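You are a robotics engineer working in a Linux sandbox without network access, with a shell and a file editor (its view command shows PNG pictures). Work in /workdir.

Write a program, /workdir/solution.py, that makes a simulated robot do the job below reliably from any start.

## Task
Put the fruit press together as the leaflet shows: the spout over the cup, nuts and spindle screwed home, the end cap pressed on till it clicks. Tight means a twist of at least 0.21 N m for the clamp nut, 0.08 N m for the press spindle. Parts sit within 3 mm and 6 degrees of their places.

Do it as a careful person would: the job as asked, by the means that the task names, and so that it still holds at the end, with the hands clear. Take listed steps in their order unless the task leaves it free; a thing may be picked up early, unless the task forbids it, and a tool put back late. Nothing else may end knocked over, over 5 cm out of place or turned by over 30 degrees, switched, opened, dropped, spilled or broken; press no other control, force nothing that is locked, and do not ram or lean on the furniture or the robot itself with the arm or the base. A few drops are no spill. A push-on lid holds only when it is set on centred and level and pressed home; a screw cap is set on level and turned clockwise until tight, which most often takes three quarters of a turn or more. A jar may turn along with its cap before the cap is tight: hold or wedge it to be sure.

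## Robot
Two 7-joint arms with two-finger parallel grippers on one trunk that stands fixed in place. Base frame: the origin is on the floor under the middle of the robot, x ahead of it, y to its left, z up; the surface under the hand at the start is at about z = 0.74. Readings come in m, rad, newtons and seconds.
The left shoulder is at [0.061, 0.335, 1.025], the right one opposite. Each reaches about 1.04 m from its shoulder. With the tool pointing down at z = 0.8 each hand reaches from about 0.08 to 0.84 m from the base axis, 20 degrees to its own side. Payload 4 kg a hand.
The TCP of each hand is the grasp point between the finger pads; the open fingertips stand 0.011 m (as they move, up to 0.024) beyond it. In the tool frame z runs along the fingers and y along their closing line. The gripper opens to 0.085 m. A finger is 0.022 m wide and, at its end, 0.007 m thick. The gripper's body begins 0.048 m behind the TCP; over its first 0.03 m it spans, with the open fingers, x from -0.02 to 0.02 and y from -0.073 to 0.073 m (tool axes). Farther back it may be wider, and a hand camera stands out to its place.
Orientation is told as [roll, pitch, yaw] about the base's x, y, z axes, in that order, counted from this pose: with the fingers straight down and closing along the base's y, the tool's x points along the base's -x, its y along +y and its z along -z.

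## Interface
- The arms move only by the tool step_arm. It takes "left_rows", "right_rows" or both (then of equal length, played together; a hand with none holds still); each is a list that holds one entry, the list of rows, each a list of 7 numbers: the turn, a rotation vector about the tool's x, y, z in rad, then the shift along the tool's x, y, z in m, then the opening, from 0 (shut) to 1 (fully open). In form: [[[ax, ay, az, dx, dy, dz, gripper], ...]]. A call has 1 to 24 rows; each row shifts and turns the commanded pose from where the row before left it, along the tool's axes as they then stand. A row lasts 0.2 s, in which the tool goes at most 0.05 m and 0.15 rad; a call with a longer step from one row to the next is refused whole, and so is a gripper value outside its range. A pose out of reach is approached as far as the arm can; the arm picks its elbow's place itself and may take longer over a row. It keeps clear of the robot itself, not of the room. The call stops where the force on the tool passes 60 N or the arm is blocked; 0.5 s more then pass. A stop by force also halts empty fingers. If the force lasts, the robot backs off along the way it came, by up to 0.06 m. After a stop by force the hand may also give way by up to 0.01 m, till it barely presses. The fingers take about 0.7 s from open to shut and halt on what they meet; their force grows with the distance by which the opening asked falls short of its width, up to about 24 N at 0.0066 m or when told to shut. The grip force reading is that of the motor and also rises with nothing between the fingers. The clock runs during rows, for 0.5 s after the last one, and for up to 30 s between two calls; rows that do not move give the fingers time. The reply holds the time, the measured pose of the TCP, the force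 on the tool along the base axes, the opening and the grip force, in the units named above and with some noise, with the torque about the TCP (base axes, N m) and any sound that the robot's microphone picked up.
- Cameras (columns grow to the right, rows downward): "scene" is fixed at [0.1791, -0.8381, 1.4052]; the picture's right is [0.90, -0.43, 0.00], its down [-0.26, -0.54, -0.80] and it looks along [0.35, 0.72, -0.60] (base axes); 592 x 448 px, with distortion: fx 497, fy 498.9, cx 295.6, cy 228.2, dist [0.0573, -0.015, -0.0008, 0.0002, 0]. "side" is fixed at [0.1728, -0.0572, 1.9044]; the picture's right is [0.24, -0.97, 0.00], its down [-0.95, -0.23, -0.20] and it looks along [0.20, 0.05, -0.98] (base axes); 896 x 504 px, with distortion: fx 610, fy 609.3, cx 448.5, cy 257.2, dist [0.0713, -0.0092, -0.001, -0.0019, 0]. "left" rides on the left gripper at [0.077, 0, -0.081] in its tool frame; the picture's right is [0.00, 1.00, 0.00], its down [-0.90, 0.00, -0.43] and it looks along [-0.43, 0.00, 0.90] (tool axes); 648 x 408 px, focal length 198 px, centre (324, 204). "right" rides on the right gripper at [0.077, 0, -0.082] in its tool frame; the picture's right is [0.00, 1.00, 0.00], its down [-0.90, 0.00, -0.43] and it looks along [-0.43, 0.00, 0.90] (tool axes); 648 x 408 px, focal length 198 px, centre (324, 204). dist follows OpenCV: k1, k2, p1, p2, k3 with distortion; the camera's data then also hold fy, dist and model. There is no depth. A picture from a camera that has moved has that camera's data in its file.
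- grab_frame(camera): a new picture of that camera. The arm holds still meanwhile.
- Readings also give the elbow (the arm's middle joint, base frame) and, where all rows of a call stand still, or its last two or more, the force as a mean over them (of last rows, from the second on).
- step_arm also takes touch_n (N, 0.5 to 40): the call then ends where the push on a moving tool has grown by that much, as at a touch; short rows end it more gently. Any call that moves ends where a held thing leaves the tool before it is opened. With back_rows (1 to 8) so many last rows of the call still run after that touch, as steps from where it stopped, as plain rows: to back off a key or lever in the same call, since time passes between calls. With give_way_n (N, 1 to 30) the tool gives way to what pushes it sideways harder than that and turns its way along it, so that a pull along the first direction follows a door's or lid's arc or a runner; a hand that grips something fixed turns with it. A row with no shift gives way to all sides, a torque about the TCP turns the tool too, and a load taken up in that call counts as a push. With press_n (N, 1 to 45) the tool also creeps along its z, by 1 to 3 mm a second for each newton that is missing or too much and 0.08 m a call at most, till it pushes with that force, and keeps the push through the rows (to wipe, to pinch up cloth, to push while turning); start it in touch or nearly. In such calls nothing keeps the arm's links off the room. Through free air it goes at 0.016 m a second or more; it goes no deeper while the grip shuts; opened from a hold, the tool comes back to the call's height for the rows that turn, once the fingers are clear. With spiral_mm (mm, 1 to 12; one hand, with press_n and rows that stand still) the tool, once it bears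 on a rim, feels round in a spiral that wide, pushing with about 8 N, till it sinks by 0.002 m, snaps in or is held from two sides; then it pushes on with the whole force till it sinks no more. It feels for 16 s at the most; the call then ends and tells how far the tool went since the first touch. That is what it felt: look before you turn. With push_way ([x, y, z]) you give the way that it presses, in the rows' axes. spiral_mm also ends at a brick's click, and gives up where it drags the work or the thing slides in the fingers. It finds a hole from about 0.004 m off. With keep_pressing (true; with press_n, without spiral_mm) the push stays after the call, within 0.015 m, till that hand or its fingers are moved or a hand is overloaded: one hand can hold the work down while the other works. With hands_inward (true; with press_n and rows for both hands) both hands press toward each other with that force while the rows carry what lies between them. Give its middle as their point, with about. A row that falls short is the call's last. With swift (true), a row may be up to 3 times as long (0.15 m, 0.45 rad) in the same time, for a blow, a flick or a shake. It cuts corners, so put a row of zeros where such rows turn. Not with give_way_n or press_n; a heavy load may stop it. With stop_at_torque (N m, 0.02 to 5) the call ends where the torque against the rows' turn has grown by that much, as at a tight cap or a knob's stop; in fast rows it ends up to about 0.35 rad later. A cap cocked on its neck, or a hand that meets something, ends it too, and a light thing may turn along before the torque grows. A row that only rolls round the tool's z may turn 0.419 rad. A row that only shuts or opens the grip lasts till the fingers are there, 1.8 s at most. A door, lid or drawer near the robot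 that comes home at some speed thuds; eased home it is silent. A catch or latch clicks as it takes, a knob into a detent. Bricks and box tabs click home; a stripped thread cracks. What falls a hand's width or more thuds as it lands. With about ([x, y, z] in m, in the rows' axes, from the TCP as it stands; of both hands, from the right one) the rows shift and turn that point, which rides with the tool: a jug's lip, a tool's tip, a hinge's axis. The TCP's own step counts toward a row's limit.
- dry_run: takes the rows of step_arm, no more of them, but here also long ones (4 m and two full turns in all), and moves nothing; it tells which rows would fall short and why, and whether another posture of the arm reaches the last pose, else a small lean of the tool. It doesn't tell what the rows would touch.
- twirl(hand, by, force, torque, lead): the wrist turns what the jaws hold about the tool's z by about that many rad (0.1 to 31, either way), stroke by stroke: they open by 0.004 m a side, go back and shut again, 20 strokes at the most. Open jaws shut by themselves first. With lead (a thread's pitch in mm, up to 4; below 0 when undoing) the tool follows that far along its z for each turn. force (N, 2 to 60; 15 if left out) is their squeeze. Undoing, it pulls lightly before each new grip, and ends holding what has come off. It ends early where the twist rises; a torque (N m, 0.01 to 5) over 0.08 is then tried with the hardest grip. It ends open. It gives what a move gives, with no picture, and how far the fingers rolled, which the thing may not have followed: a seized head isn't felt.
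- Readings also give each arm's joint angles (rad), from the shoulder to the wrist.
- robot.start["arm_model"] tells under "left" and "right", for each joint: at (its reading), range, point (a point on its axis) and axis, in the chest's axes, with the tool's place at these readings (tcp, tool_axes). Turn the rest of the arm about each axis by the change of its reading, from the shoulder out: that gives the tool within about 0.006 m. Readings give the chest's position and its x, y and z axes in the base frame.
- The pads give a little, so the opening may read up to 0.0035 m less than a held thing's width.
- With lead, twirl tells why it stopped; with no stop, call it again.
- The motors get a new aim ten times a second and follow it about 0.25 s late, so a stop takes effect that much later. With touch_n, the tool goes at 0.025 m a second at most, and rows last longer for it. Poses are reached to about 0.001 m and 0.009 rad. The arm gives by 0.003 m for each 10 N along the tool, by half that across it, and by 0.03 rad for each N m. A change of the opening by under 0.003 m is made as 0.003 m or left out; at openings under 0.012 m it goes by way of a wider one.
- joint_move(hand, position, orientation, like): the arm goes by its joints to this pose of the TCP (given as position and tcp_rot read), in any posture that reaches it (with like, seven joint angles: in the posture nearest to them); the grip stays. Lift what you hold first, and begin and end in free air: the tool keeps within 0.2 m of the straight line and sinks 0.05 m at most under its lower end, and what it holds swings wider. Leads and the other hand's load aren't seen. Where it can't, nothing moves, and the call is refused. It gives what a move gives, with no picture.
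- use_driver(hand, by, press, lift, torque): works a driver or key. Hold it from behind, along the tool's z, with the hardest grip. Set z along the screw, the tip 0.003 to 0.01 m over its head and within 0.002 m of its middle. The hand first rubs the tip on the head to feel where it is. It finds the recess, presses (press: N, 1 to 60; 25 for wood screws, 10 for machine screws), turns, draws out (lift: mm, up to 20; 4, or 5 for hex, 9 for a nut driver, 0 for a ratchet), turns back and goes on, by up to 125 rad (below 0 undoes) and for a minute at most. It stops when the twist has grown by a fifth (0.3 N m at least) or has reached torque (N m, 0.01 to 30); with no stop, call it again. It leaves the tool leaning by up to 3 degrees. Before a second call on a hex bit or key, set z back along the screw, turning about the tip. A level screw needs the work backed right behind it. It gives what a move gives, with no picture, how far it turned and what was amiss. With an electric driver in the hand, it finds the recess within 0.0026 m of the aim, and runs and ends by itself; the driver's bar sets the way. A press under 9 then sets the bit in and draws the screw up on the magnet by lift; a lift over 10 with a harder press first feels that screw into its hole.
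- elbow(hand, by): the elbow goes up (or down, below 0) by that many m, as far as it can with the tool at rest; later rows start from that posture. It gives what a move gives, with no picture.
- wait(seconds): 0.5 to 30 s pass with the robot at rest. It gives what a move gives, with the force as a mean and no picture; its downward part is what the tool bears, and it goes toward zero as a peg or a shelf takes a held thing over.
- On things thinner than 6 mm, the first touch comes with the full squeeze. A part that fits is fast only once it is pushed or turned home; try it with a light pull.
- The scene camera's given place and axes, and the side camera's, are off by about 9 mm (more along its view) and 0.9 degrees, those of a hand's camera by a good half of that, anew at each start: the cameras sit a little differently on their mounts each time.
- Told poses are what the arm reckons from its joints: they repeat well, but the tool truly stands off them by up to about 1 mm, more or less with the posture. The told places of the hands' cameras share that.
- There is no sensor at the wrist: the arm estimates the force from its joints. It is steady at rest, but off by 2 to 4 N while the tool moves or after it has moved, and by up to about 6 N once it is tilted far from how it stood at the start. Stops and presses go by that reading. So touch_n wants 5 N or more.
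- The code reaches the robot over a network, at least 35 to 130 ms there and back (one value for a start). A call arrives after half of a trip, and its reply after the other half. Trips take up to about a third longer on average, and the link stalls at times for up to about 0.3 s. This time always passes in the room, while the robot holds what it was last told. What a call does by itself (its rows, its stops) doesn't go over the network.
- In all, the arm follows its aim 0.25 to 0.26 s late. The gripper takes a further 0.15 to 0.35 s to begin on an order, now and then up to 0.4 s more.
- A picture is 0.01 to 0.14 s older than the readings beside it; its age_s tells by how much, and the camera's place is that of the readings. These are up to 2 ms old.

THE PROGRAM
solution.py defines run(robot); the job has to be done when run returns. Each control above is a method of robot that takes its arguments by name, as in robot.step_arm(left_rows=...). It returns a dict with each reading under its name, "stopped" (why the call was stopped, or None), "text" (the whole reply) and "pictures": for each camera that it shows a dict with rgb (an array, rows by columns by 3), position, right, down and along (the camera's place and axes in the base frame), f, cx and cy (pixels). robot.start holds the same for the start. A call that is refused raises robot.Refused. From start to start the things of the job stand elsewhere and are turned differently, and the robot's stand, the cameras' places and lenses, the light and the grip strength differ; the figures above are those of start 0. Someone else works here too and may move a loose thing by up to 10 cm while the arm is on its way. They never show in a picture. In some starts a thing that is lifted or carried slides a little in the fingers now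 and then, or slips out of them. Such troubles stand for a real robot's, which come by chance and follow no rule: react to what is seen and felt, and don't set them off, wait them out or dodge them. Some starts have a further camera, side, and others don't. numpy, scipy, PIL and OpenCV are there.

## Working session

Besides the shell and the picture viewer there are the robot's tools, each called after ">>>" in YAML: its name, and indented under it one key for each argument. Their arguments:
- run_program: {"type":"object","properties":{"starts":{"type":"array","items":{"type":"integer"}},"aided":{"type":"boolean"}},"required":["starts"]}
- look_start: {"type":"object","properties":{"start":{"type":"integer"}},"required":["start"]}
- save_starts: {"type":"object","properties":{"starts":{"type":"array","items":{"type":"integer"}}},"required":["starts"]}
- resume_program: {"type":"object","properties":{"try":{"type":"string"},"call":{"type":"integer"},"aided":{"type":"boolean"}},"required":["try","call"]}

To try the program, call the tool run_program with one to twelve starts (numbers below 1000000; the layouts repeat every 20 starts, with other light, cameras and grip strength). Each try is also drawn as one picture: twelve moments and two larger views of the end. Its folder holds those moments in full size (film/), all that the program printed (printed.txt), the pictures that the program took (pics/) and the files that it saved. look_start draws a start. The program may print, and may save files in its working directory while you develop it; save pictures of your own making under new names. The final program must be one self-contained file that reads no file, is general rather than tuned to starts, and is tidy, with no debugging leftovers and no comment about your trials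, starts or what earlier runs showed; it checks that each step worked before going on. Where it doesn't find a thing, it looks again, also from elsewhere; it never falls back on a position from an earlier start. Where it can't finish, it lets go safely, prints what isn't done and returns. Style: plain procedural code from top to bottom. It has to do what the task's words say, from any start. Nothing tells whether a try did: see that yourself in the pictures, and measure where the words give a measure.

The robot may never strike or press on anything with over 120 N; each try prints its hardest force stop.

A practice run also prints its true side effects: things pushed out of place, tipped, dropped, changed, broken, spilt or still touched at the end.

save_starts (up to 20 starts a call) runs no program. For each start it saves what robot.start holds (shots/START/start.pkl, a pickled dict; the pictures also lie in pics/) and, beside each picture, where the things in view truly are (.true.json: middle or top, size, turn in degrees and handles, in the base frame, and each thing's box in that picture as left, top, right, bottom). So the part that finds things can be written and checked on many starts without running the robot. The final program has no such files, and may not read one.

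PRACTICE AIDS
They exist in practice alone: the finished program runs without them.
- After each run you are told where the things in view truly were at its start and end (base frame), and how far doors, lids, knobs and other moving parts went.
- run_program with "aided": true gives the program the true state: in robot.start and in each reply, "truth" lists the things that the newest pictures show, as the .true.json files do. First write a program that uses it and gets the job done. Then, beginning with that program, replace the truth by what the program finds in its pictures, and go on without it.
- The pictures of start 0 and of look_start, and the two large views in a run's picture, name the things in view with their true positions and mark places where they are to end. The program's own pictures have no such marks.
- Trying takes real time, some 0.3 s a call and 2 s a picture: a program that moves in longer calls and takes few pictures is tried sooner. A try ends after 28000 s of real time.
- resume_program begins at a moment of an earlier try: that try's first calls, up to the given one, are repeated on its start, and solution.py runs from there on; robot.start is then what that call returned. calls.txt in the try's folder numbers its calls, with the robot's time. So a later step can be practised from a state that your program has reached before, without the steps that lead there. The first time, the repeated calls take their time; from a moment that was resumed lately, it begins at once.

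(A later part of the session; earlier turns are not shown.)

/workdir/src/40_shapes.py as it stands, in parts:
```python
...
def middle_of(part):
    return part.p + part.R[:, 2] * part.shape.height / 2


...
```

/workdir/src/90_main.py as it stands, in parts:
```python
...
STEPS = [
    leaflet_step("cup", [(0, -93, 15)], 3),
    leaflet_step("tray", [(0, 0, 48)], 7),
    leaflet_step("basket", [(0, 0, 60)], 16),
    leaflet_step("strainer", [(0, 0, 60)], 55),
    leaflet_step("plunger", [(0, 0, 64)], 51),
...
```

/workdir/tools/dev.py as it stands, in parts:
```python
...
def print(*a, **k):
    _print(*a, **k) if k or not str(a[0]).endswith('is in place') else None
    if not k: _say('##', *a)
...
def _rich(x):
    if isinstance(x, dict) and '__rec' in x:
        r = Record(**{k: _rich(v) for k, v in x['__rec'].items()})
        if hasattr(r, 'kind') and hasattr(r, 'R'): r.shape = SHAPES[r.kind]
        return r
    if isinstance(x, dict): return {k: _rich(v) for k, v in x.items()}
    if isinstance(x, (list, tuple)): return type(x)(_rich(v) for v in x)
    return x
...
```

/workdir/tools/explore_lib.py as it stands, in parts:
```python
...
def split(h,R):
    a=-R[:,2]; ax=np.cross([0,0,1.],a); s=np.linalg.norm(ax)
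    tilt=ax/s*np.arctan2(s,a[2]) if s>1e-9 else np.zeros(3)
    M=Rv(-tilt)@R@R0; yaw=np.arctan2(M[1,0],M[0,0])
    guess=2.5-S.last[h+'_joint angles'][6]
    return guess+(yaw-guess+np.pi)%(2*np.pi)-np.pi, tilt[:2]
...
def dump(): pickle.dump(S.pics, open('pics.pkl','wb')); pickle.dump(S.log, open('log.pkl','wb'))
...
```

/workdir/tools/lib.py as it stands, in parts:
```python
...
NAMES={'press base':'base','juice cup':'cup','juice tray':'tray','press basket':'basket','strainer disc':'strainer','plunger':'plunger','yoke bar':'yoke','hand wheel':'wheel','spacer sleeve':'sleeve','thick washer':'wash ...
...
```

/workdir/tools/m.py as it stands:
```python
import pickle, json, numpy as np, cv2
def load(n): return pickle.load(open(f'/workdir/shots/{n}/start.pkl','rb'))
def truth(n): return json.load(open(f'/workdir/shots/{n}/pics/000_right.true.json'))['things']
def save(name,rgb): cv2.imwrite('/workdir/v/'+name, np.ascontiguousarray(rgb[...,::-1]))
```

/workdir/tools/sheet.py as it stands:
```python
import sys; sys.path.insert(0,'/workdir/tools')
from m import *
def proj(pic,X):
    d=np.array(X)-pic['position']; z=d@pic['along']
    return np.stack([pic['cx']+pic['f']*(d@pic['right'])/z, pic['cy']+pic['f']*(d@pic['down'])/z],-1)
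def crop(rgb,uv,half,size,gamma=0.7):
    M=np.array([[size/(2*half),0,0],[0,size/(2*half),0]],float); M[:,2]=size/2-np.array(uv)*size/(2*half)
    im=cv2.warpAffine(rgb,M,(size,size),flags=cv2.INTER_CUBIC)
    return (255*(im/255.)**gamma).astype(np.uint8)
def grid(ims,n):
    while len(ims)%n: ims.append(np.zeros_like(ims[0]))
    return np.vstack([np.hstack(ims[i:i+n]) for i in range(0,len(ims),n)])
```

```bash
cd /workdir && cat src/80_handle.py src/90_main.py
```

```text
# ---------------------------------------------------------------- taking and placing

def way_out(part):
    """The level shift that takes a cup out from under the tray and its spout; none for any other part or place."""
    outward = (part.p - S.base.p) * [1, 1, 0]
    covered = part.kind == "cup" and is_mounted("tray") and part.p[2] < S.table + 0.025
    return covered * max(0, PAST_SPOUT - norm(outward)) * unit(outward)


def lift(hand):
    at = S.aim[hand]
    if S.held and way_out(carried(at, S.held)).any():
        raised = shifted(at, 0.004 * UP)
        at = shifted(raised, way_out(carried(at, S.held)))
        go(hand, raised, at, step=0.004, within=0.004)
    play(hand, line(at, shifted(at, 0.012 * UP), 0.006))
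    go(hand, at_height(at, max(at.p[2] + 0.015, safe_height(hand, at, obstacles()))), step=0.025, within=0.004)


def take(move, part, views):
    """Go down round the part, looking at it on the way, and shut the fingers on it."""
    hand, grip = move.hand, move.grip
    part.p, part.R = move.part.p, move.part.R
    S.jaw[hand] = move.opening
    hover = at_height(move.at, safe_height(hand, move.at, obstacles(), 0.016))
    travel(hand, hover)
    views = [view for view in views if view.hand == hand] + [look(hand)]
    track(part, views)
    at = tool_for(hand, part, grip.held)
    go(hand, at_height(at, hover.p[2]))
    short = feel_down(hand, at, 0.005, near=0.002)
    go(hand, S.aim[hand] if short > 0.002 else at)
    track(part, views[-1:] + [look(hand)])
    error = relative(measured(hand), part).p - grip.held.p
    if short > 0.002:
        tips = measured(hand).p + corners_of(hand_boxes(move.opening)[:2])[:, 1::2].mean(1) @ at.R.T
        S.bumps.append(tips + 0.002 * UP)
        raise Trouble(f"something is in the way of the fingers beside the {part.kind}")
    if abs(error[0]) > 0.004 or abs(error[1]) > 0.005:
        raise Trouble(f"the {part.kind} is not between the fingers")
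    set_jaw(hand, grip.width - 0.006 if part.kind == "cup" else 0)
    if abs(jaw_width(hand) + 0.001 - grip.width) > 0.0045:
        set_jaw(hand, move.opening)
        lose(part, f"the fingers did not shut on the {part.kind} as they should")
    S.loose.remove(part)
    S.held, S.grip, S.origin = part_at(part.kind, grip.held.p + error * [1, 0, 0.5], grip.held.R), grip, part
    S.hold_view = None
    check_hold(hand)


def check_hold(hand):
    """Make sure that the fingers still hold the part, and look at it. Returns the picture."""
    if jaw_width(hand) < max(S.jaw[hand] + 0.001, S.grip.width - 0.008):
        part, S.held = carried(measured(hand), S.held), None
        S.lost[part.kind] = part
        raise Trouble(f"the {part.kind} has slipped out of the fingers")
    return track_held(hand)


def let_go(hand):
    """Open the fingers and rise clear. Returns where the part was let go."""
    part, S.held = carried(measured(hand), S.held), None
    set_jaw(hand, max(S.grip.width + (0.005 if part.kind == "strainer" else 0.011), 0.019))
    S.loose.append(part)
    lift(hand)
    return part


def set_down(hand, goal):
    """Put the held part down on the table."""
    place = carried(goal.at, S.grip.held)
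    travel(hand, shifted(tool_for(hand, place, S.held), 0.02 * UP))
    check_hold(hand)
    at = tool_for(hand, place, S.held)
    go(hand, shifted(at, 0.012 * UP))
    if feel_down(hand, shifted(at, -0.005 * UP), 0.002) > 0.012:
        S.bumps.append(skin_of(carried(measured(hand), S.held)))
        raise Trouble(f"there is no room to set the {S.held.kind} down")
    part = let_go(hand)
    S.lost[part.kind] = part
    flat = laid_flat(part, [tilt_of(goal.part)])[0]
    part.p, part.R = flat.p, flat.R


def line_up(hand, goal):
    """Bring the held part over its seat, by pictures of it and of the press. Returns the tool's pose at the seat."""
    place = relative(S.base, carried(goal.at, S.grip.held))
    aside = way_out(goal.part)
    travel(hand, shifted(tool_for(hand, carried(S.base, place), S.held), goal.above * UP + aside))
    for _ in range(3):
        view = check_hold(hand)
        track_press([view])
        at = tool_for(hand, carried(S.base, place), S.held)
        hover, now = shifted(at, goal.above * UP + aside), measured(hand)
        go(hand, hover, step=0.01, within=0.0008)
        if norm(now.p - hover.p) < 0.003 and norm(now.R - hover.R).max() < 0.03:
            break
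    for part in [part for part in S.mounted if part.kind == "washer" and norm(part.p - place.p) < 0.02]:
        check_mounted(part, [view])
    if aside.any():
        # Find the height of the seat's rim by touch, and pass between it and the spout.
        height = at.p[2] + max(0.003, feel_down(hand, shifted(at, aside), 0.002)) + 0.001
        go(hand, at_height(shifted(at, aside), height), at_height(at, height), step=0.004)
    return at


def push(hand, force, rows, **options):
    """Press straight down with this force while these rows run."""
    return play(hand, rows, press_n=force, push_way=(-S.aim[hand].R[2]).tolist(), **options)


def lower(hand, at, step):
    """Lower the held part onto its seat, feeling for the way in if it lands on a rim. Returns the height left."""
    beyond = 0.004
    left = feel_down(hand, shifted(at, -beyond * UP), 0.0025) - beyond
    if left > (step.entry + step.rest) / 2 + 0.002:
        push(hand, 8, [S.aim[hand]] * 3, spiral_mm=4)
        left = feel_down(hand, at_height(S.aim[hand], at.p[2] - beyond), 0.0025) - beyond
    return left


def screw_home(hand, at, step):
    """Turn the nut or spindle clockwise till it takes its torque. Returns whether it did."""
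    for _ in range(6):
        reply = command("twirl", hand=hand, by=16, force=15, torque=step.torque, lead=step.pitch)
        S.aim[hand], S.jaw[hand] = measured(hand), jaw_width(hand)
        if "rose to the torque asked for" in (reply["stopped"] or ""):
            return True
        if S.aim[hand].p[2] < at.p[2] - 0.002:
            break
    return False


def turn_onto_hexagon(hand, at):
    """Turn the wheel under a light push till it drops over the spindle's hexagon."""
    for _ in range(14):
        now = S.aim[hand]
        if now.p[2] < at.p[2] + 0.008:
            feel_down(hand, at_height(now, at.p[2] - 0.004), 0.002)
            return True
        turned_on = pose(now.p, now.yaw - 0.1, now.lean)
        push(hand, 6, [turned_on] * 3)
    return False


def press_cap(hand, cap):
    """Push the cap down with the shut fingertips till it clicks. Returns whether it did."""
    top = pose(cap.p + UP * (cap.shape.height + tip_reach(0)), S.aim[hand].yaw)
    set_jaw(hand, 0)
    go(hand, shifted(top, 0.01 * UP), step=0.01, within=0.0008)
    feel_down(hand, shifted(top, -0.006 * UP), 0.002)
    for force in (20, 32, 45):
        if not S.clicked:
            push(hand, force, [S.aim[hand]] * 6)
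    if not S.clicked:
        play(hand, line(S.aim[hand], shifted(S.aim[hand], -0.003 * UP), 0.0005))
    lift(hand)
    set_jaw(hand, 0.03)
    return S.clicked


def check_seat(hand, part, seat):
    """Look whether the part sits in its place. If it does it counts as mounted, if not as loose."""
    S.loose.remove(part)
    S.mounted.append(relative(S.base, part))
    try:
        views = look_round(hand, part.p + UP * part.shape.height, TWO_SIDES, 0.06, S.aim[hand].yaw)
        track_press(views)
    finally:
        S.mounted.pop()
        S.loose.append(part)
    for view in views:
        view.blockers = press_parts(S.base)
    place, keyed = carried(S.base, seat), part.kind in KEYED
    ways = [part_at(part.kind, place.p + UP * rise, spin(yaw_of(part.R)))
            for rise in np.arange(0, max(0, part.p[2] - place.p[2]) + 0.003, 0.006)]
    found = max((fit(way, views, [0.3, 0.3, 0.3, 0.1, 0.1, 0.1 * keyed], reach)
                 for way in ways for reach in (1.5 * MM, 3 * MM)), key=score_of)
    if found.score < 0.5 * LOOKS[part.kind][0]:
        lose(part, f"the {part.kind} is not on the press")
    part.p, part.R = found.p, found.R
    miss, turned_by = found.p - place.p, keyed * wrap(yaw_of(found.R) - yaw_of(place.R), PI)
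    return (norm(miss[:2]) < (0.003 if part.kind == "cup" else 0.0045) and abs(miss[2]) < 0.0026
            and tilt_of(found) < 0.08 and abs(turned_by) < 0.08)


# ---------------------------------------------------------------- the job

def leaflet_step(kind, places, entry, rest=0, pitch=0, torque=0):
    """places: where the part's foot ends, in the base's frame; entry: how far above that it meets the press;
    rest: how far above it comes to rest before it is screwed, turned or pressed home. All in millimetres."""
    return Record(kind=kind, places=np.array(places) * MM, entry=entry * MM, rest=rest * MM, pitch=pitch, torque=torque)


def on_rods(height):
    return [(82, 0, height), (-82, 0, height)]


STEPS = [
    leaflet_step("cup", [(0, -93, 15)], 3),
    leaflet_step("tray", [(0, 0, 48)], 7),
    leaflet_step("basket", [(0, 0, 60)], 16),
    leaflet_step("strainer", [(0, 0, 60)], 55),
    leaflet_step("plunger", [(0, 0, 64)], 51),
    *[leaflet_step("sleeve", on_rods(95), 100)] * 2,
    leaflet_step("yoke", [(0, 0, 155)], 40),
    *[leaflet_step("washer", on_rods(171), 24)] * 2,
    *[leaflet_step("nut", on_rods(179), 16, rest=7.5, pitch=1.25, torque=0.33)] * 2,
    leaflet_step("spindle", [(0, 0, 136)], 35, rest=16, pitch=4, torque=0.15),
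    leaflet_step("wheel", [(0, 0, 187)], 22, rest=12),
    leaflet_step("cap", [(0, 0, 199)], 10, rest=2),
]


def steps_left():
    """The steps whose parts are not on the press, in the leaflet's order."""
    steps = list(STEPS)
    for part in S.mounted:
        steps.remove(next(step for step in steps if step.kind == part.kind))
    return steps


def open_seats(step):
    """The places of this step that are still empty, as goals for a move."""
    goals = []
    for place in step.places:
        if step.kind in ("strainer", "plunger"):
            # The basket has some play, so aim halfway between its middle and that of the press.
            place = place + next(part.p for part in S.mounted if part.kind == "basket") * [0.5, 0.5, 0]
        if not any(part.kind == step.kind and norm(part.p - place) < 0.02 for part in S.mounted):
            seat = part_at(step.kind, place, np.eye(3))
            goals.append(Record(seat=seat, part=carried(S.base, seat), above=step.entry + 0.015, cost=0))
    return goals


def engaged(part, step):
    """The empty seat that this part is already on its way into, if any."""
    return [goal for goal in open_seats(step) if tilt_of(part) < 0.12 and norm((part.p - goal.part.p)[:2]) < 0.0024
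            and part.p[2] < goal.part.p[2] + (step.entry + step.rest) / 2]


def reachable(hand, at, above):
    """Whether the arm can come down to this pose from so far above. If not, plans will shun the pose."""
    if in_reach(hand, shifted(at, UP * above), at):
        return True
    S.failed.append((hand, at, 20))
    return False


def choose_move(part, step):
    """Plan the next move of this part, and make sure that the arm can reach both its ends."""
    for _ in range(8):
        move = plan_move(part, engaged(part, step) or open_seats(step))
        if move.cost == np.inf:
            break
        use(move.hand)
        if reachable(move.hand, move.at, 0.06) & reachable(move.hand, move.goal.at, move.goal.above):
            S.move = move
            return move
    S.bumps, S.failed = [], []
    lose(part, f"no way to take the {part.kind} was found")


def look_closely(part, step):
    """Pictures of a part from round about, by the hand that is likely to take it."""
    top = middle_of(part) + UP * part.shape.height / 2
    if astray(part.kind):
        hand = nearer_hand(top)
        use(hand)
        return look_round(hand, top, ALL_SIDES, 0.07)
    move = choose_move(part, step)
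    return look_round(move.hand, top, TWO_SIDES if tilt_of(part) < 0.05 else ALL_SIDES, 0.07, move.at.yaw)


def attempt():
    """Take one part of the first open step a stage further. Returns True once it is mounted."""
    step = steps_left()[0]
    if not loose_parts(step.kind):
        search(step.kind, open_seats(step))
    if not loose_parts(step.kind):
        raise Trouble(f"no {step.kind} is to be seen")
    part = max(loose_parts(step.kind), key=lambda part: part.p[2] - tilt_of(part) / 10)
    views = look_closely(part, step)
    track(part, views, settle)
    move = choose_move(part, step)
    hand, goal = move.hand, move.goal
    under_way = engaged(part, step)
    take(move, part, views)
    if under_way:
        at = at_height(S.aim[hand], S.aim[hand].p[2] - part.p[2] + under_way[0].part.p[2])
    else:
        lift(hand)
        if not goal.seat:
            set_down(hand, goal)
            return False
        at = line_up(hand, goal)
        S.clicked = False
    if lower(hand, at, step) > (step.entry + step.rest) / 2 + 0.002:
        raise Trouble(f"the {step.kind} does not go in")
    if step.torque:
        fast = norm(at.lean) < 0.1 and screw_home(hand, at, step)
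    else:
        fast = step.kind != "wheel" or turn_onto_hexagon(hand, at)
    part = let_go(hand)
    if step.kind == "cap":
        fast = press_cap(hand, part)
    if not (check_seat(hand, part, goal.seat) and fast):
        return False
    S.loose.remove(part)
    S.mounted.append(relative(S.base, part) if part.kind == "basket" else goal.seat)
    print(f"the {part.kind} is in place")
    return True


def last_look():
    """Look whether the cup, which nothing holds in its seat, still stands under the spout."""
    before_cup = S.base.p + S.base.R @ [0, -0.14, 0.05]
    hand = nearer_hand(before_cup)
    use(hand)
    views = look_round(hand, before_cup, TWO_SIDES, 0.1)
    track_press(views)
    for part in [part for part in S.mounted if part.kind == "cup"]:
        check_mounted(part, views)
    return True


def withdraw(hand):
    """Bring the hand up and clear. A part that is caught is let go; an arm that has fallen short goes home."""
    try:
        lift(hand)
    except Trouble:
        if S.held and not S.fell_short:
            let_go(hand)
    if S.fell_short:
        at = S.aim[hand]
        ways = [viewpoint(hand, pose([at.p[0], at.p[1] + SIDE[hand] * aside, home_of(hand).p[2]], yaw), obstacles())
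                for aside in (0, 0.1, 0.2) for yaw in (at.yaw, easy_yaw(hand, at.p))]
        go(hand, next((way for way in ways if in_reach(hand, way)), ways[-1]), step=0.02, within=0.04)
        unfold(hand)
        S.fell_short = False


def put_aside(hand):
    """Set the held part down in a free place, or else where it came from."""
    check_hold(hand)
    points = obstacles()
    spots = stopovers(S.origin, hand, [hand], points)
    for _ in range(6):
        goal = best_place(hand, S.grip, spots, points)
        if goal.cost < np.inf and reachable(hand, goal.at, goal.above):
            return set_down(hand, goal)
    set_down(hand, Record(part=S.origin, at=tool_for(hand, S.origin, S.grip.held)))


def recover():
    """After a trouble, get back to a state in which the hand is clear and empty and the press's place is known."""
    hand = S.hand
    S.aim[hand] = measured(hand)
    if not S.base:
        return
    if S.move:
        S.failed += [(hand, S.move.at, 2), (hand, S.move.goal.at, 2)]
        S.move = None
    withdraw(hand)
    if S.held:
        put_aside(hand)
    if S.base_moved:
        search_press(hand)


def persist(action, tries):
    """Repeat an action till it reports success, and recover from each trouble. Returns whether it succeeded."""
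    for _ in range(tries):
        try:
            if S.troubled:
                recover()
            S.troubled, S.move = False, None
            if action():
                return True
        except Trouble as trouble:
            print(trouble)
            S.troubled = True
    return False


def clear_hands():
    for hand in (S.hand, *SIDE):
        park(hand)
    return True


def build():
    """Work through the steps; one whose part has left its place is open again and is done anew."""
    for _ in range(len(STEPS) + 4):
        if not persist(attempt, 14):
            return
        if not steps_left():
            persist(last_look, 3)
        if not steps_left():
            return


def run(robot):
    S.robot, S.reading, S.table = robot, robot.start, 0.74
    S.aim = {hand: measured(hand) for hand in SIDE}
    S.jaw = {hand: 0.085 for hand in SIDE}
    S.seat = {hand: np.zeros(6) for hand in SIDE}
    S.surveys = {hand: 0 for hand in SIDE}
    S.boards, S.fixtures, S.loose, S.mounted, S.bumps, S.failed = [], [], [], [], [], []
    S.lost = {}  # for each kind of part that has gone astray, where it was last
    S.base = S.held = S.move = None
    S.base_moved = S.fell_short = S.troubled = S.clicked = False
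    S.hand = "right"
    if persist(study_table, 3):
        build()
    if not persist(clear_hands, 5):
        print("The hands could not be taken clear.")
    if steps_left():
        print("Not done:", ", ".join(step.kind for step in steps_left()))
```

```bash
cd /workdir && cat tools/lib.py tools/lab2.py tools/b.sh tools/ed.py; cat /tmp/s.py /tmp/s2.py; ls runs | tail -30; nproc
```

```text
import sys, glob, pickle, time, json, os; sys.path.insert(0,'/workdir/tools')
exec(''.join(open(f).read() for f in sorted(glob.glob('/workdir/src/*.py'))))
from sheet import crop, grid, save
from m import truth
np.set_printoptions(suppress=True,linewidth=200,precision=3)
cv2.setNumThreads(1); S.base=None; S.lost={}; S.fixtures=[]
def survey_file(n): return f"/workdir/runs/{'006' if n<9 else '007'}_start{n}/views.pkl"
def load_views(f,seat=None):
    S.seat=seat or {h:np.zeros(6) for h in SIDE}; S.table=0.74; V=[]
    for d in pickle.load(open(f,'rb')):
        v=make_view(d['hand'],d['picture'],d['position'],d['width']); v.tag=d['tag']; v.n=len(V); V.append(v)
    return V
def survey(n):
    seat,S.cloud=pickle.load(open(f'/workdir/v/cal_{n}.pkl','rb')); return load_views(survey_file(n),seat)
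NAMES={'press base':'base','juice cup':'cup','juice tray':'tray','press basket':'basket','strainer disc':'strainer','plunger':'plunger','yoke bar':'yoke','hand wheel':'wheel','spacer sleeve':'sleeve','thick washer':'washer','press spindle':'spindle','end cap':'cap','clamp nut':'nut'}
def true_parts(n):
    out=[]
    for t in truth(n):
        k=NAMES[t['name']]; R=spin(np.radians(t['yaw'])); c=np.array(t['centre'])+R@[0,{'base':0.03,'tray':0.014}.get(k,0),0]
        p=part_at(k,c-UP*SHAPES[k].height/2,R); p.tilt=t['tilt']; p.mid=c; p.t=t
        if t['tilt']==0: p.p[2]=t['foot_top_z'][0]; p.mid=middle_of(p)
        out.append(p)
    return out
def overlay(v,parts,size=300,half=None,gamma=0.7,text='',dots=True):
    p=parts[0]; m=middle_of(p); uv=project(v,m); half=half or max(p.shape.radius,p.shape.height/2)*1.35*v.f/((m-v.c)@v.C[:,2])+3
    im=crop((tone_of(v)**2*200).clip(0,255).astype(np.uint8),uv,half,size,gamma)
    for q,col in zip(parts,[(255,0,255),(0,255,255),(255,255,0)]*9):
        if dots:
            for x in (project(v,edges_in(v,q)[0])-uv)*size/2/half+size/2: cv2.circle(im,tuple((x*8).round().astype(int)),8,col,-1,cv2.LINE_AA,3)
    cv2.putText(im,text,(3,12),0,0.4,(0,0,255),1); return im
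def close_views(V,p,n=99):
    m=middle_of(p); W=[v for v in V if shown(v,m[None])[0]]
    return sorted(W,key=lambda v:norm(v.c-m))[:n]
def old_views():
    S.seat=pickle.load(open('/workdir/v/cal2.pkl','rb')); V=[]
    for f in ('003','004'):
        for d in pickle.load(open(f'/workdir/runs/{f}_start2/pics.pkl','rb')):
            V.append(make_view(d['hand'],d['pic'],d['pose'][0],0.085))
    return V
_d=open('/workdir/tools/dev.py').read(); exec(_d[_d.index('def _rich'):_d.index('def _vs')])
_NAMES=NAMES; exec(_d[_d.index('def _vs'):_d.index('def _wrap')])
class Run:
    def __init__(s,name): s.L=pickle.load(open(f'/workdir/runs/{name}/views.pkl','rb')); S.table=0.74; s.seat=s.L[-1]['state']['seat']
    def __getitem__(s,i):
        global _truth
        d=s.L[i]; vars(S).update(_rich(d['state'])); S.seat=s.seat; S.lost=S.lost if isinstance(S.lost,dict) else ({S.lost.kind:S.lost} if S.lost else {}); pic=dict(d['picture']); pic['rgb']=cv2.imdecode(pic['rgb'],1); _truth=d['truth']
        v=make_view(d['hand'],pic,d['position'],d['width']); v.n=i; v.tag=d['tag']; v.truth=d['truth']; return v
def sheet(run,ids,half=130,size=330,at=(324,230),cols=4):
    R=Run(run); ims=[]
    for i in ids:
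        v=R[i]; im=crop(v.rgb,at,half,size); cv2.putText(im,f"{i} {''.join(v.tag)}",(4,14),0,0.45,(255,255,0),1); ims.append(im)
    save('a.png',grid(ims,min(cols,len(ims))))

def pic_views(name,count=None,first=0):
    """views of an unaided run, from its pics folder"""
    S.table=0.74; S.seat=getattr(S,'seat',None) or {h:np.zeros(6) for h in SIDE}; V=[]
    fs=[f for f in sorted(glob.glob(f'/workdir/runs/{name}/pics/*.png'),key=lambda f:int(os.path.basename(f).split('_')[0])) if not os.path.basename(f).startswith('000')]
    for f in fs[first:None if count is None else first+count]:
        j=json.load(open(f[:-4]+'.json')); j['rgb']=cv2.imread(f)[...,::-1].copy(); h=f.split('_')[-1][:-4]
        A=np.stack([j['right'],j['down'],j['along']],1)@CAMERA_AXES.T
        v=make_view(h,j,np.array(j['position'])-A@(CAMERA_PLACE-[0,0,0 if h=='right' else -0.001]),0.085); v.file=os.path.basename(f); V.append(v)
    return V


# ---- lab: put the cup and one washer in a wrong place, and believe them seated
_seats, _attempt, _todo = open_seats, attempt, ['cup', 'washer']
def _wrong(kind):
    k = int(round(S.base.p[0] * 100 + S.base.p[1] * 100) ) % 3
    return np.array({'cup': [(62, -92, 15), (-58, -62, 15), (-75, -85, 15)], 'washer': [(50, 2, 171), (-35, -3, 171), (0, 0, 171)]}[kind][k]) * MM
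def _on(): return norm(S.base.p[:2] - [0.47, 0.054]) > 0.006
def open_seats(step):
    if step.kind in _todo and _on():
        seat = part_at(step.kind, _wrong(step.kind), np.eye(3)); return [Record(seat=seat, part=carried(S.base, seat), above=step.entry + 0.015, cost=0)]
    return _seats(step)
def attempt():
    step = steps_left()[0]; r = _attempt()
    if r and step.kind in _todo and _on():
        _todo.remove(step.kind); _say('## LAB misplaced', step.kind, S.mounted[-1].p * 1e3); S.mounted[-1] = part_at(step.kind, step.places[0], np.eye(3))
    return r
#!/bin/bash
# b.sh [state file]: dev build
cd /workdir; cat src/*.py tools/dev.py > solution.py
[ -n "$1" ] && echo "_RESUME = '/workdir/runs/$1'" >> solution.py
python -m pyflakes solution.py 2>/dev/null | head; python -c "import ast;ast.parse(open('solution.py').read())"
def sub(p,a,b,n=1):
    p='/workdir/src/'+[f for f in __import__('os').listdir('/workdir/src') if f.startswith(str(p))][0]
    s=open(p).read(); assert s.count(a)>=1,(p,a); assert n==0 or s.count(a)==n,(p,a,s.count(a)); open(p,'w').write(s.replace(a,b))
def between(p,a,b,new):
    p='/workdir/src/'+[f for f in __import__('os').listdir('/workdir/src') if f.startswith(str(p))][0]
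    s=open(p).read(); i=s.index(a); j=s.index(b,i) if b else len(s); open(p,'w').write(s[:i]+new+s[j:])
exec(open('/workdir/tools/lib.py').read())
ALL=[s.kind for s in STEPS]
for n in map(int,sys.argv[1:]):
    t0=time.time(); S.base=None; S.lost={}; S.fixtures=[]; S.boards=[]
    if os.environ.get('CAL'):
        V=load_views(survey_file(n)); cloud=[]
        for h in SIDE:
            W=[v for v in V if v.hand==h]; pairs=matches(W); calibrate(h,W,pairs); cloud+=[triangulate(*p) for p in pairs]
        pickle.dump((S.seat,np.vstack(cloud)),open(f'v/cal_{n}.pkl','wb'))
    V=survey(n); T=true_parts(n); st=survey_stack(V,*TABLE_PATCH)
    map_table(st); map_leaflet(S.cloud); S.boards=find('board',2,V,st,[]); S.base=find('base',1,V,st,[])[0]; S.fixtures=find_fixtures(V); F=[S.base]+find_all(V,st,ALL,[S.base]); s=f'{n} {time.time()-t0:.0f}s:'; worst=0
    for p in T:
        c=[q for q in F if q.kind==p.kind]; q=min(c,key=lambda q:norm(middle_of(q)-p.mid)) if c else None
        if q is None: s+=f' {p.kind}/{p.tilt} NONE;'; continue
        d=norm(middle_of(q)-p.mid)*1e3; dt=np.degrees(tilt_of(q))-p.tilt; dy=np.degrees(wrap(yaw_of(q.R)-yaw_of(p.R),PI if p.kind=='yoke' else 2*PI)) if p.kind in('base','yoke','tray') else 0
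        if d>2.8 or abs(dt)>4 or abs(dy)>2.5 or q.score<1.2*LOOKS[q.kind][0]: s+=f' {p.kind}/{p.tilt} d{d:.1f} t{dt:.0f} y{dy:.0f} s{q.score:.2f};'
    print(s,flush=True)
    pickle.dump(([(q.kind,q.p,q.R,q.score) for q in F+S.fixtures+S.boards],S.table_top,S.leaflet,S.behind_leaflet,None),open(f'v/found{n}.pkl','wb'))
exec(open('/workdir/tools/lib.py').read())
ALL=[s.kind for s in STEPS]
for f in sorted(glob.glob('v/ground/seat_*.pkl'))[int(sys.argv[1])::2]:
    n=int(f.split('start')[1][:-4]); S.seat=pickle.load(open(f,'rb')); V=pic_views(os.path.basename(f)[5:-4],22); S.base=None; S.lost={}; S.fixtures=[]; S.boards=[]
    cloud=[triangulate(*p) for h in SIDE for p in matches([v for v in V if v.hand==h])]
    st=survey_stack(V,*TABLE_PATCH); map_table(st); map_leaflet(np.vstack(cloud)); S.boards=find('board',2,V,st,[]); S.base=find('base',1,V,st,[])[0]; S.fixtures=find_fixtures(V); F=[S.base]+find_all(V,st,ALL,[S.base]); s=f'{n}: boards {len(S.boards)}'
    for p in true_parts(n%20):
        c=[q for q in F if q.kind==p.kind]; q=min(c,key=lambda q:norm(middle_of(q)-p.mid)) if c else None
        if q is None: s+=f' {p.kind}/{p.tilt} NONE;'; continue
        d=norm(middle_of(q)-p.mid)*1e3; dt=np.degrees(tilt_of(q))-p.tilt
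        if d>4 or abs(dt)>6: s+=f' {p.kind}/{p.tilt} d{d:.1f} t{dt:.0f} s{q.score:.2f};'
    print(s,flush=True); del st,V
026_start33
026_start34
026_start37
026_start38
026_start48
026_start56
027_start38
028_start32
028_start33
028_start37
028_start48
028_start56
028_start58
029_start100
029_start103
029_start106
029_start109
029_start112
029_start115
030_start121
030_start122
030_start124
030_start127
030_start135
030_start138
031_start0
031_start138
031_start17
031_start4
031_start6
2
```

```bash
cd /workdir && cat tools/dev.py; cat src/20_pictures.py; ls runs/*/views.pkl | wc -l; du -sh runs; df -h . | tail -1
```

```text
# ---- development hooks
import pickle as _pk, time as _tm, traceback as _tb
np.set_printoptions(suppress=True, precision=1, linewidth=200)
_views, _file, _truth, _t0 = [], open('log.txt', 'w'), [], _tm.time()
_NAMES = {'press base':'base','juice cup':'cup','juice tray':'tray','press basket':'basket','strainer disc':'strainer','plunger':'plunger','yoke bar':'yoke','hand wheel':'wheel','spacer sleeve':'sleeve','thick washer':'washer','press spindle':'spindle','end cap':'cap','clamp nut':'nut'}
def _say(*a): print(f"[{S.reading['t']:.0f}|{len(_views) - 1}]", *a, file=_file, flush=True)
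_print = print
def print(*a, **k):
    _print(*a, **k) if k or not str(a[0]).endswith('is in place') else None
    if not k: _say('##', *a)
def _plain(x):
    if isinstance(x, Record): return {'__rec': {k: _plain(v) for k, v in vars(x).items() if k not in ('shape', 'robot', 'reading', 'move', 'hold_view')}}
    if isinstance(x, dict): return {k: _plain(v) for k, v in x.items()}
    if isinstance(x, (list, tuple)): return type(x)(_plain(v) for v in x)
    return x.copy() if isinstance(x, np.ndarray) else x
def _rich(x):
    if isinstance(x, dict) and '__rec' in x:
        r = Record(**{k: _rich(v) for k, v in x['__rec'].items()})
        if hasattr(r, 'kind') and hasattr(r, 'R'): r.shape = SHAPES[r.kind]
        return r
    if isinstance(x, dict): return {k: _rich(v) for k, v in x.items()}
    if isinstance(x, (list, tuple)): return type(x)(_rich(v) for v in x)
    return x
def _vs(part):
    c = [t for t in _truth if _NAMES.get(t['name']) == part.kind]
    s = f"{part.kind}@{part.p * 1e3} tilt {np.degrees(tilt_of(part)):.0f} s{part.score:.2f}"
    if not c: return s
    mid = lambda t: np.array(t['centre']) + spin(np.radians(t['yaw'])) @ [0, {'base': 0.03, 'tray': 0.014}.get(part.kind, 0), 0]
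    t = min(c, key=lambda t: norm(mid(t) - middle_of(part)))
    return s + f" err{(middle_of(part) - mid(t)) * 1e3} T{t['tilt']}" + (f" dyaw{np.degrees(wrap(yaw_of(part.R) - np.radians(t['yaw']), PI)):.1f}" if part.kind in KEYED else '')
def _wrap(name, after=None, before=None):
    f = globals()[name]
    def g(*a, **k):
        if before: before(*a, **k)
        r = f(*a, **k)
        if after: after(r, *a, **k)
        return r
    globals()[name] = g
def _cmd(r, name, **a):
    if name == 'grab_frame':
        _truth[:] = r.get('truth', []); h = a['camera']; pic = dict(r['pictures'][h]); pic['rgb'] = cv2.imencode('.png', pic['rgb'])[1]
        _views.append(dict(hand=h, picture=pic, position=S.reading[h + '_position'], width=jaw_width(h), t=S.reading['t'], truth=list(_truth), tag=[f.name for f in _tb.extract_stack() if f.name in ('survey', 'take', 'check_seat', 'line_up', 'set_down', 'search_near', 'recover', 'attempt', 'screw_home', 'last_look')][-1:],
                           state=_plain({k: getattr(S, k) for k in ('base', 'mounted', 'held', 'loose', 'boards', 'seat', 'fixtures', 'lost')})))
    elif name == 'twirl' or 'press_n' in a or r.get('heard') or (r['stopped'] and 'as much as was asked' not in r['stopped']):
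        h = a.get('hand') or ('left' if 'left_rows' in a else 'right')
        extra = [l[:230] for l in r['text'].split('\n') if not l.startswith(('left_', 'right_', 'chest', 't:')) and 'joints allow' not in l]
        _say('  ', name, {k: v for k, v in a.items() if k in ('press_n', 'spiral_mm', 'by')}, np.array(r[h + '_position']) * 1e3, 'F', r[h + '_ft_force'], 'Tz', r[h + '_torque'][2], 'w', r[h + '_gripper_width'], extra)
_wrap('command', _cmd)
def _move(m, part, step):
    g = m.grip; _say('plan', _vs(part), m.hand, 'seat' if m.goal.seat else f'RELAY {m.goal.at.p * 1e3}', f"c{m.cost:.1f} lean{np.degrees(norm(m.at.lean)):.0f}/{np.degrees(norm(m.goal.at.lean)):.0f} yaw{np.degrees(m.at.yaw):.0f}/{np.degrees(m.goal.at.yaw):.0f} st{g.number},{np.degrees(g.pitch):.0f},{g.style[3]*1e3:.0f},{g.style[4]*1e3:.0f} o{(m.opening-g.width)*1e3:.0f}")
_wrap('choose_move', _move)
_wrap('track', lambda r, part, views, *a: _say('  track', _vs(part), f'last {fit(part, views[-1:], [0.1, 0.1, 0, 0, 0, 0], 1.5 * MM).score:.2f}'))
_wrap('track_press', lambda r, views: _say('  press', _vs(S.base)))
_wrap('track_held', lambda view, hand: _say('  held', _vs(carried(view, S.held)), 'off', (S.held.p - S.grip.held.p) * 1e3, f'w{view.width * 1e3:.1f}'))
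_wrap('has_slid', lambda r, *a: r and _say('  SLID'))
_wrap('feel_down', lambda r, hand, goal, step, **k: _say(f'  feel left {r * 1e3:.1f}', 'xy', (measured(hand).p - goal.p)[:2] * 1e3, 'F', S.reading[hand + '_ft_force'], 'stop' if S.reading['stopped'] else ''))
_wrap('check_seat', lambda r, hand, part, seat: _say('  seat', r, _vs(part), 'miss', (part.p - carried(S.base, seat).p) * 1e3))
def _cm(part, views):
    place = carried(S.base, part); others = [S.base] + [carried(S.base, o) for o in S.mounted if o is not part]
    vs = [Record(**{**vars(v), 'blockers': v.blockers + others}) for v in views]
    _say('  mounted?', _vs(place), sum(len(edges_in(v, place)[0]) for v in vs), f"{fit(place, vs, [0.1, 0.1, 0, 0, 0, 0], 1.5 * MM).score:.2f}", right_colour(place, vs), right_colour(place, vs, 0.5))
_wrap('check_mounted', None, _cm)
_wrap('search_near', lambda r, kind, *a: _say('  search_near', kind, [_vs(p) for p in r]))
_wrap('find', lambda r, kind, *a: _say('  find', kind, [_vs(p) for p in r]) if S.base else None)
def _state():
    step = steps_left()[0]
    _pk.dump(_plain(S), open(f"state_{S.reading['t']:.1f}.pkl", 'wb')); _say(f"== attempt {step.kind} t={S.reading['t']:.2f} real {_tm.time() - _t0:.0f}")
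_wrap('attempt', None, _state)
_screw, _seat = screw_home, check_seat
def screw_home(hand, at, step): return True if _QUICK and step.kind == 'nut' else _screw(hand, at, step)
def check_seat(hand, part, seat): return True if _QUICK and part.kind == 'nut' else _seat(hand, part, seat)
_run = run
def run(robot):
    try:
        if _RESUME:
            vars(S).update(vars(_rich(_pk.load(open(_RESUME, 'rb'))))); S.robot, S.reading, S.move, S.fell_short = robot, robot.start, None, False
            if not hasattr(S, 'fixtures'): S.fixtures = [p for p in S.loose if p.kind == 'stand']; S.loose = [p for p in S.loose if p.kind != 'stand']
            if not isinstance(S.lost, dict): S.lost = {S.lost.kind: S.lost} if S.lost else {}
            build(); persist(clear_hands, 5)
        else:
            _run(robot)
    except Exception:
        _say(_tb.format_exc()); _print(_tb.format_exc()[-600:])
    _say('end'); _pk.dump(_views, open('views.pkl', 'wb'))
_RESUME = None
_QUICK = True


# ---------------------------------------------------------------- pictures

def hand_boxes(width):
    """The hand as boxes in the tool frame: least and greatest x, y and z. The first two are the pads."""
    inner, tip = width / 2 / MM, tip_reach(width) / MM
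    half = [(-11, inner, tip - 37, 11, inner + 7.5, tip),
            (-11, inner, tip - 37, 11, inner + 13, tip - 6),
            (-11, inner, tip - 37, 11, inner + 17, tip - 11),
            (-14, inner, tip - 55, 14, inner + 22, tip - 17),
            (-19, inner, tip - 70, 19, inner + 31, tip - 42),
            (-14, inner, tip - 70, 14, 46 + 0.65 * inner, tip - 52),
            (-20, 0, -110, 20, 67 + inner / 6, tip - 62)]
    boxes = [b for x0, y0, z0, x1, y1, z1 in half for b in ((x0, y0, z0, x1, y1, z1), (x0, -y1, z0, x1, -y0, z1))]
    boxes += [(-20, -45, -110, 20, 45, -46), (-40, -45, -160, 40, 45, -76), (30, -26, -130, 104, 26, -74),
              (-56, -19, -160, -30, 19, -80), (-49, -30, -370, 49, 30, -140), (-30, -49, -370, 30, 49, -140)]
    return np.array(boxes).reshape(-1, 2, 3) * MM


def corners_of(boxes):
    return np.where(np.indices((2, 2, 2)).reshape(3, 8).T, boxes[..., 1:, :], boxes[..., :1, :])


def seat_camera(view, seat):
    view.c = view.p + view.R @ (CAMERA_PLACE + seat[:3])
    view.C = view.R @ turn(seat[3:]) @ CAMERA_AXES


def project(view, points):
    d = (points - view.c) @ view.C
    return d[..., :2] / np.maximum(d[..., 2:], 1e-3) * view.f + view.centre


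def rays(view, pixels):
    flat = (pixels - view.centre) / view.f
    return unit(np.concatenate([flat, np.ones_like(flat[..., :1])], -1) @ view.C.T)


def sample(image, pixels):
    """The image between its pixels; pixels is a 2-D array of (column, row) pairs."""
    return cv2.remap(image, pixels.astype(np.float32), None, cv2.INTER_LINEAR)


def edge_field(tone, valid, blur=0.7):
    """Edges of light and of hue as doubled-angle vectors, up to 1 long on the crest of a clear edge."""
    light = tone.mean(2, keepdims=True)
    total = 0
    for image, width in ((tone, blur), ((tone - light) / (light + 0.3), 1.3 * blur)):
        soft = cv2.GaussianBlur(image, (0, 0), width)
        gx, gy = cv2.Scharr(soft, -1, 1, 0) / 32, cv2.Scharr(soft, -1, 0, 1) / 32
        field = np.dstack([np.sum(gx * gx - gy * gy, 2), np.sum(2 * gx * gy, 2)])
        power = np.hypot(field[..., 0], field[..., 1])
        grain = 6 * np.percentile(power[valid], 35) + 3e-5
        total = total + field / (cv2.dilate(power, np.ones((3, 3))) + grain)[..., None]
    return total / np.maximum(1.3, np.hypot(total[..., :1], total[..., 1:]))


def tone_of(view):
    """The picture with its brightness and colour cast taken out."""
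    return np.sqrt(view.rgb / view.white)


def make_view(hand, picture, position, width):
    axes = np.stack([picture["right"], picture["down"], picture["along"]], 1) @ CAMERA_AXES.T
    view = Record(hand=hand, rgb=picture["rgb"], p=np.array(position), R=Rotation.from_matrix(axes).as_matrix(),
                  f=picture["f"], centre=np.array([picture["cx"], picture["cy"]]) - 0.5, width=width, blockers=[])
    seat_camera(view, S.seat[hand])
    view.clear = np.zeros(view.rgb.shape[:2], np.uint8)
    view.clear[3:-3, 3:-3] = 1
    for box in hand_boxes(width)[:15]:
        outline = project(view, view.p + corners_of(box) @ view.R.T).round().astype(np.int32)
        cv2.fillConvexPoly(view.clear, cv2.convexHull(outline), 0)
    view.clear = cv2.erode(view.clear, np.ones((5, 5)))
    view.white = np.maximum(np.percentile(view.rgb[view.clear > 0], 80, axis=0), 1).astype(np.float32)
    view.edges = edge_field(tone_of(view), view.clear > 0)
    return view


def snap(hand):
    picture = command("grab_frame", camera=hand)["pictures"][hand]
    return make_view(hand, picture, S.reading[hand + "_position"], jaw_width(hand))


def shown(view, points):
    """Which of these points lie in the picture and not behind the hand."""
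    u, v = np.moveaxis(project(view, points).round().clip(0, [647, 407]).astype(int), -1, 0)
    return (view.clear[v, u] > 0) & ((points - view.c) @ view.C[:, 2] > 0.02)


def doubled(direction):
    x, y = direction[..., 0], direction[..., 1]
    return np.stack([x * x - y * y, 2 * x * y], -1)


def picture_normals(view, points, along):
    """Where these edge points show in the picture, and the direction across each edge there."""
    at = project(view, points)
    return at, unit(project(view, points + 0.0001 * along) - at) @ np.array([[0, 1], [-1, 0]])


def path_points(path, spacing):
    """Points spread along a chain of straight lines, and the direction of the line at each."""
    points, along = [], []
    for a, b in zip(path, path[1:]):
        count = int(np.ceil(norm(b - a) / spacing))
        points += [a + (b - a) * (i + 0.5) / count for i in range(count)]
        along += [unit(b - a)] * count
    return np.array(points), np.array(along)
65
6.4G	runs
/dev/vda        252G  8.5G   73G  11% /
```

```bash
cd /workdir && cat > /tmp/c.py <<'E'
exec(open('/workdir/tools/lib.py').read())
out=[]
for f in sorted(glob.glob('runs/*/views.pkl')):
    name=f.split('/')[1]
    try: L=pickle.load(open(f,'rb'))
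    except Exception as e: continue
    if not L or 'state' not in L[0]: continue
    ids=[i for i,d in enumerate(L) if d['tag']==['search_near']]
    groups=[]
    for i in ids:
        if groups and i==groups[-1][-1]+1 and len(groups[-1])<5: groups[-1].append(i)
        else: groups.append([i])
    for g in groups:
        st=_rich(L[g[0]]['state']); lost=st.get('lost')
        if isinstance(lost,dict):
            M=[p.kind for p in st['mounted']]; steps=[s.kind for s in STEPS]
            for k in M: steps.remove(k)
            lost=lost.get(steps[0])
        if lost is None: print(name,g,'no lost'); continue
        T=[t for d in [L[i] for i in g] for t in d['truth'] if NAMES.get(t['name'])==lost.kind]
        T={tuple(np.round(t['centre'],3)):t['tilt'] for t in T}
        print(name,g[0],len(g),lost.kind,middle_of(lost).round(3),[(tuple(map(float,k)),v) for k,v in T.items()])
        out.append((name,g,lost.kind))
pickle.dump(out,open('v/searches.pkl','wb'))
E
python /tmp/c.py
```

```text
018_start8 [58, 59, 60, 61, 62] no lost
019_start5 [37, 38, 39, 40, 41] no lost
019_start5 [109, 110, 111, 112, 113] no lost
019_start6 [133, 134, 135, 136, 137] no lost
019_start6 [145, 146, 147, 148, 149] no lost
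019_start6 [185, 186, 187, 188, 189] no lost
020_start22 [132, 133, 134, 135, 136] no lost
020_start22 [178, 179, 180, 181, 182] no lost
020_start24 [147, 148, 149, 150, 151] no lost
020_start27 [78, 79, 80, 81, 82] no lost
020_start27 [112, 113, 114, 115, 116] no lost
020_start27 [117, 118, 119, 120, 121] no lost
020_start27 [122, 123, 124, 125, 126] no lost
020_start27 [127, 128, 129, 130, 131] no lost
020_start27 [132, 133, 134, 135, 136] no lost
020_start27 [137, 138, 139, 140, 141] no lost
020_start27 [142, 143, 144, 145, 146] no lost
020_start27 [147, 148, 149, 150, 151] no lost
020_start27 [152, 153, 154, 155, 156] no lost
020_start27 [157, 158, 159, 160, 161] no lost
020_start27 [162, 163, 164, 165, 166] no lost
020_start27 [167, 168, 169, 170, 171] no lost
020_start27 [172, 173, 174, 175, 176] no lost
020_start27 [177, 178, 179, 180, 181] no lost
021_start28 28 5 cap [ 0.391 -0.189  0.766] [((0.385, -0.193, 0.759), 90)]
021_start28 33 5 cap [ 0.386 -0.194  0.759] [((0.385, -0.193, 0.759), 90)]
021_start28 38 5 cap [ 0.385 -0.194  0.759] [((0.385, -0.193, 0.759), 90)]
021_start28 43 5 cap [ 0.386 -0.194  0.759] [((0.385, -0.193, 0.759), 90)]
021_start28 48 5 cap [ 0.386 -0.194  0.759] [((0.385, -0.193, 0.759), 90)]
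021_start28 53 5 cap [ 0.385 -0.194  0.759] [((0.385, -0.193, 0.759), 90)]
021_start28 58 5 cap [ 0.386 -0.193  0.759] [((0.385, -0.193, 0.759), 90)]
021_start28 63 5 cap [ 0.385 -0.194  0.759] [((0.385, -0.193, 0.759), 90)]
021_start28 68 5 cap [ 0.386 -0.194  0.759] [((0.385, -0.193, 0.759), 90)]
021_start28 73 5 cap [ 0.386 -0.194  0.759] [((0.385, -0.193, 0.759), 90)]
021_start28 78 5 cap [ 0.386 -0.193  0.759] [((0.385, -0.193, 0.759), 90)]
021_start28 83 5 cap [ 0.385 -0.194  0.759] [((0.385, -0.193, 0.759), 90)]
021_start28 88 5 cap [ 0.386 -0.194  0.759] [((0.385, -0.193, 0.759), 90)]Traceback (most recent call last):
  File "/tmp/c.py", line 14, in <module>
    st=_rich(L[g[0]]['state']); lost=st.get('lost')
  File "<string>", line 6, in _rich
  File "<string>", line 7, in _rich
  File "<string>", line 7, in <genexpr>
  File "<string>", line 4, in _rich
KeyError: 'spare'
```

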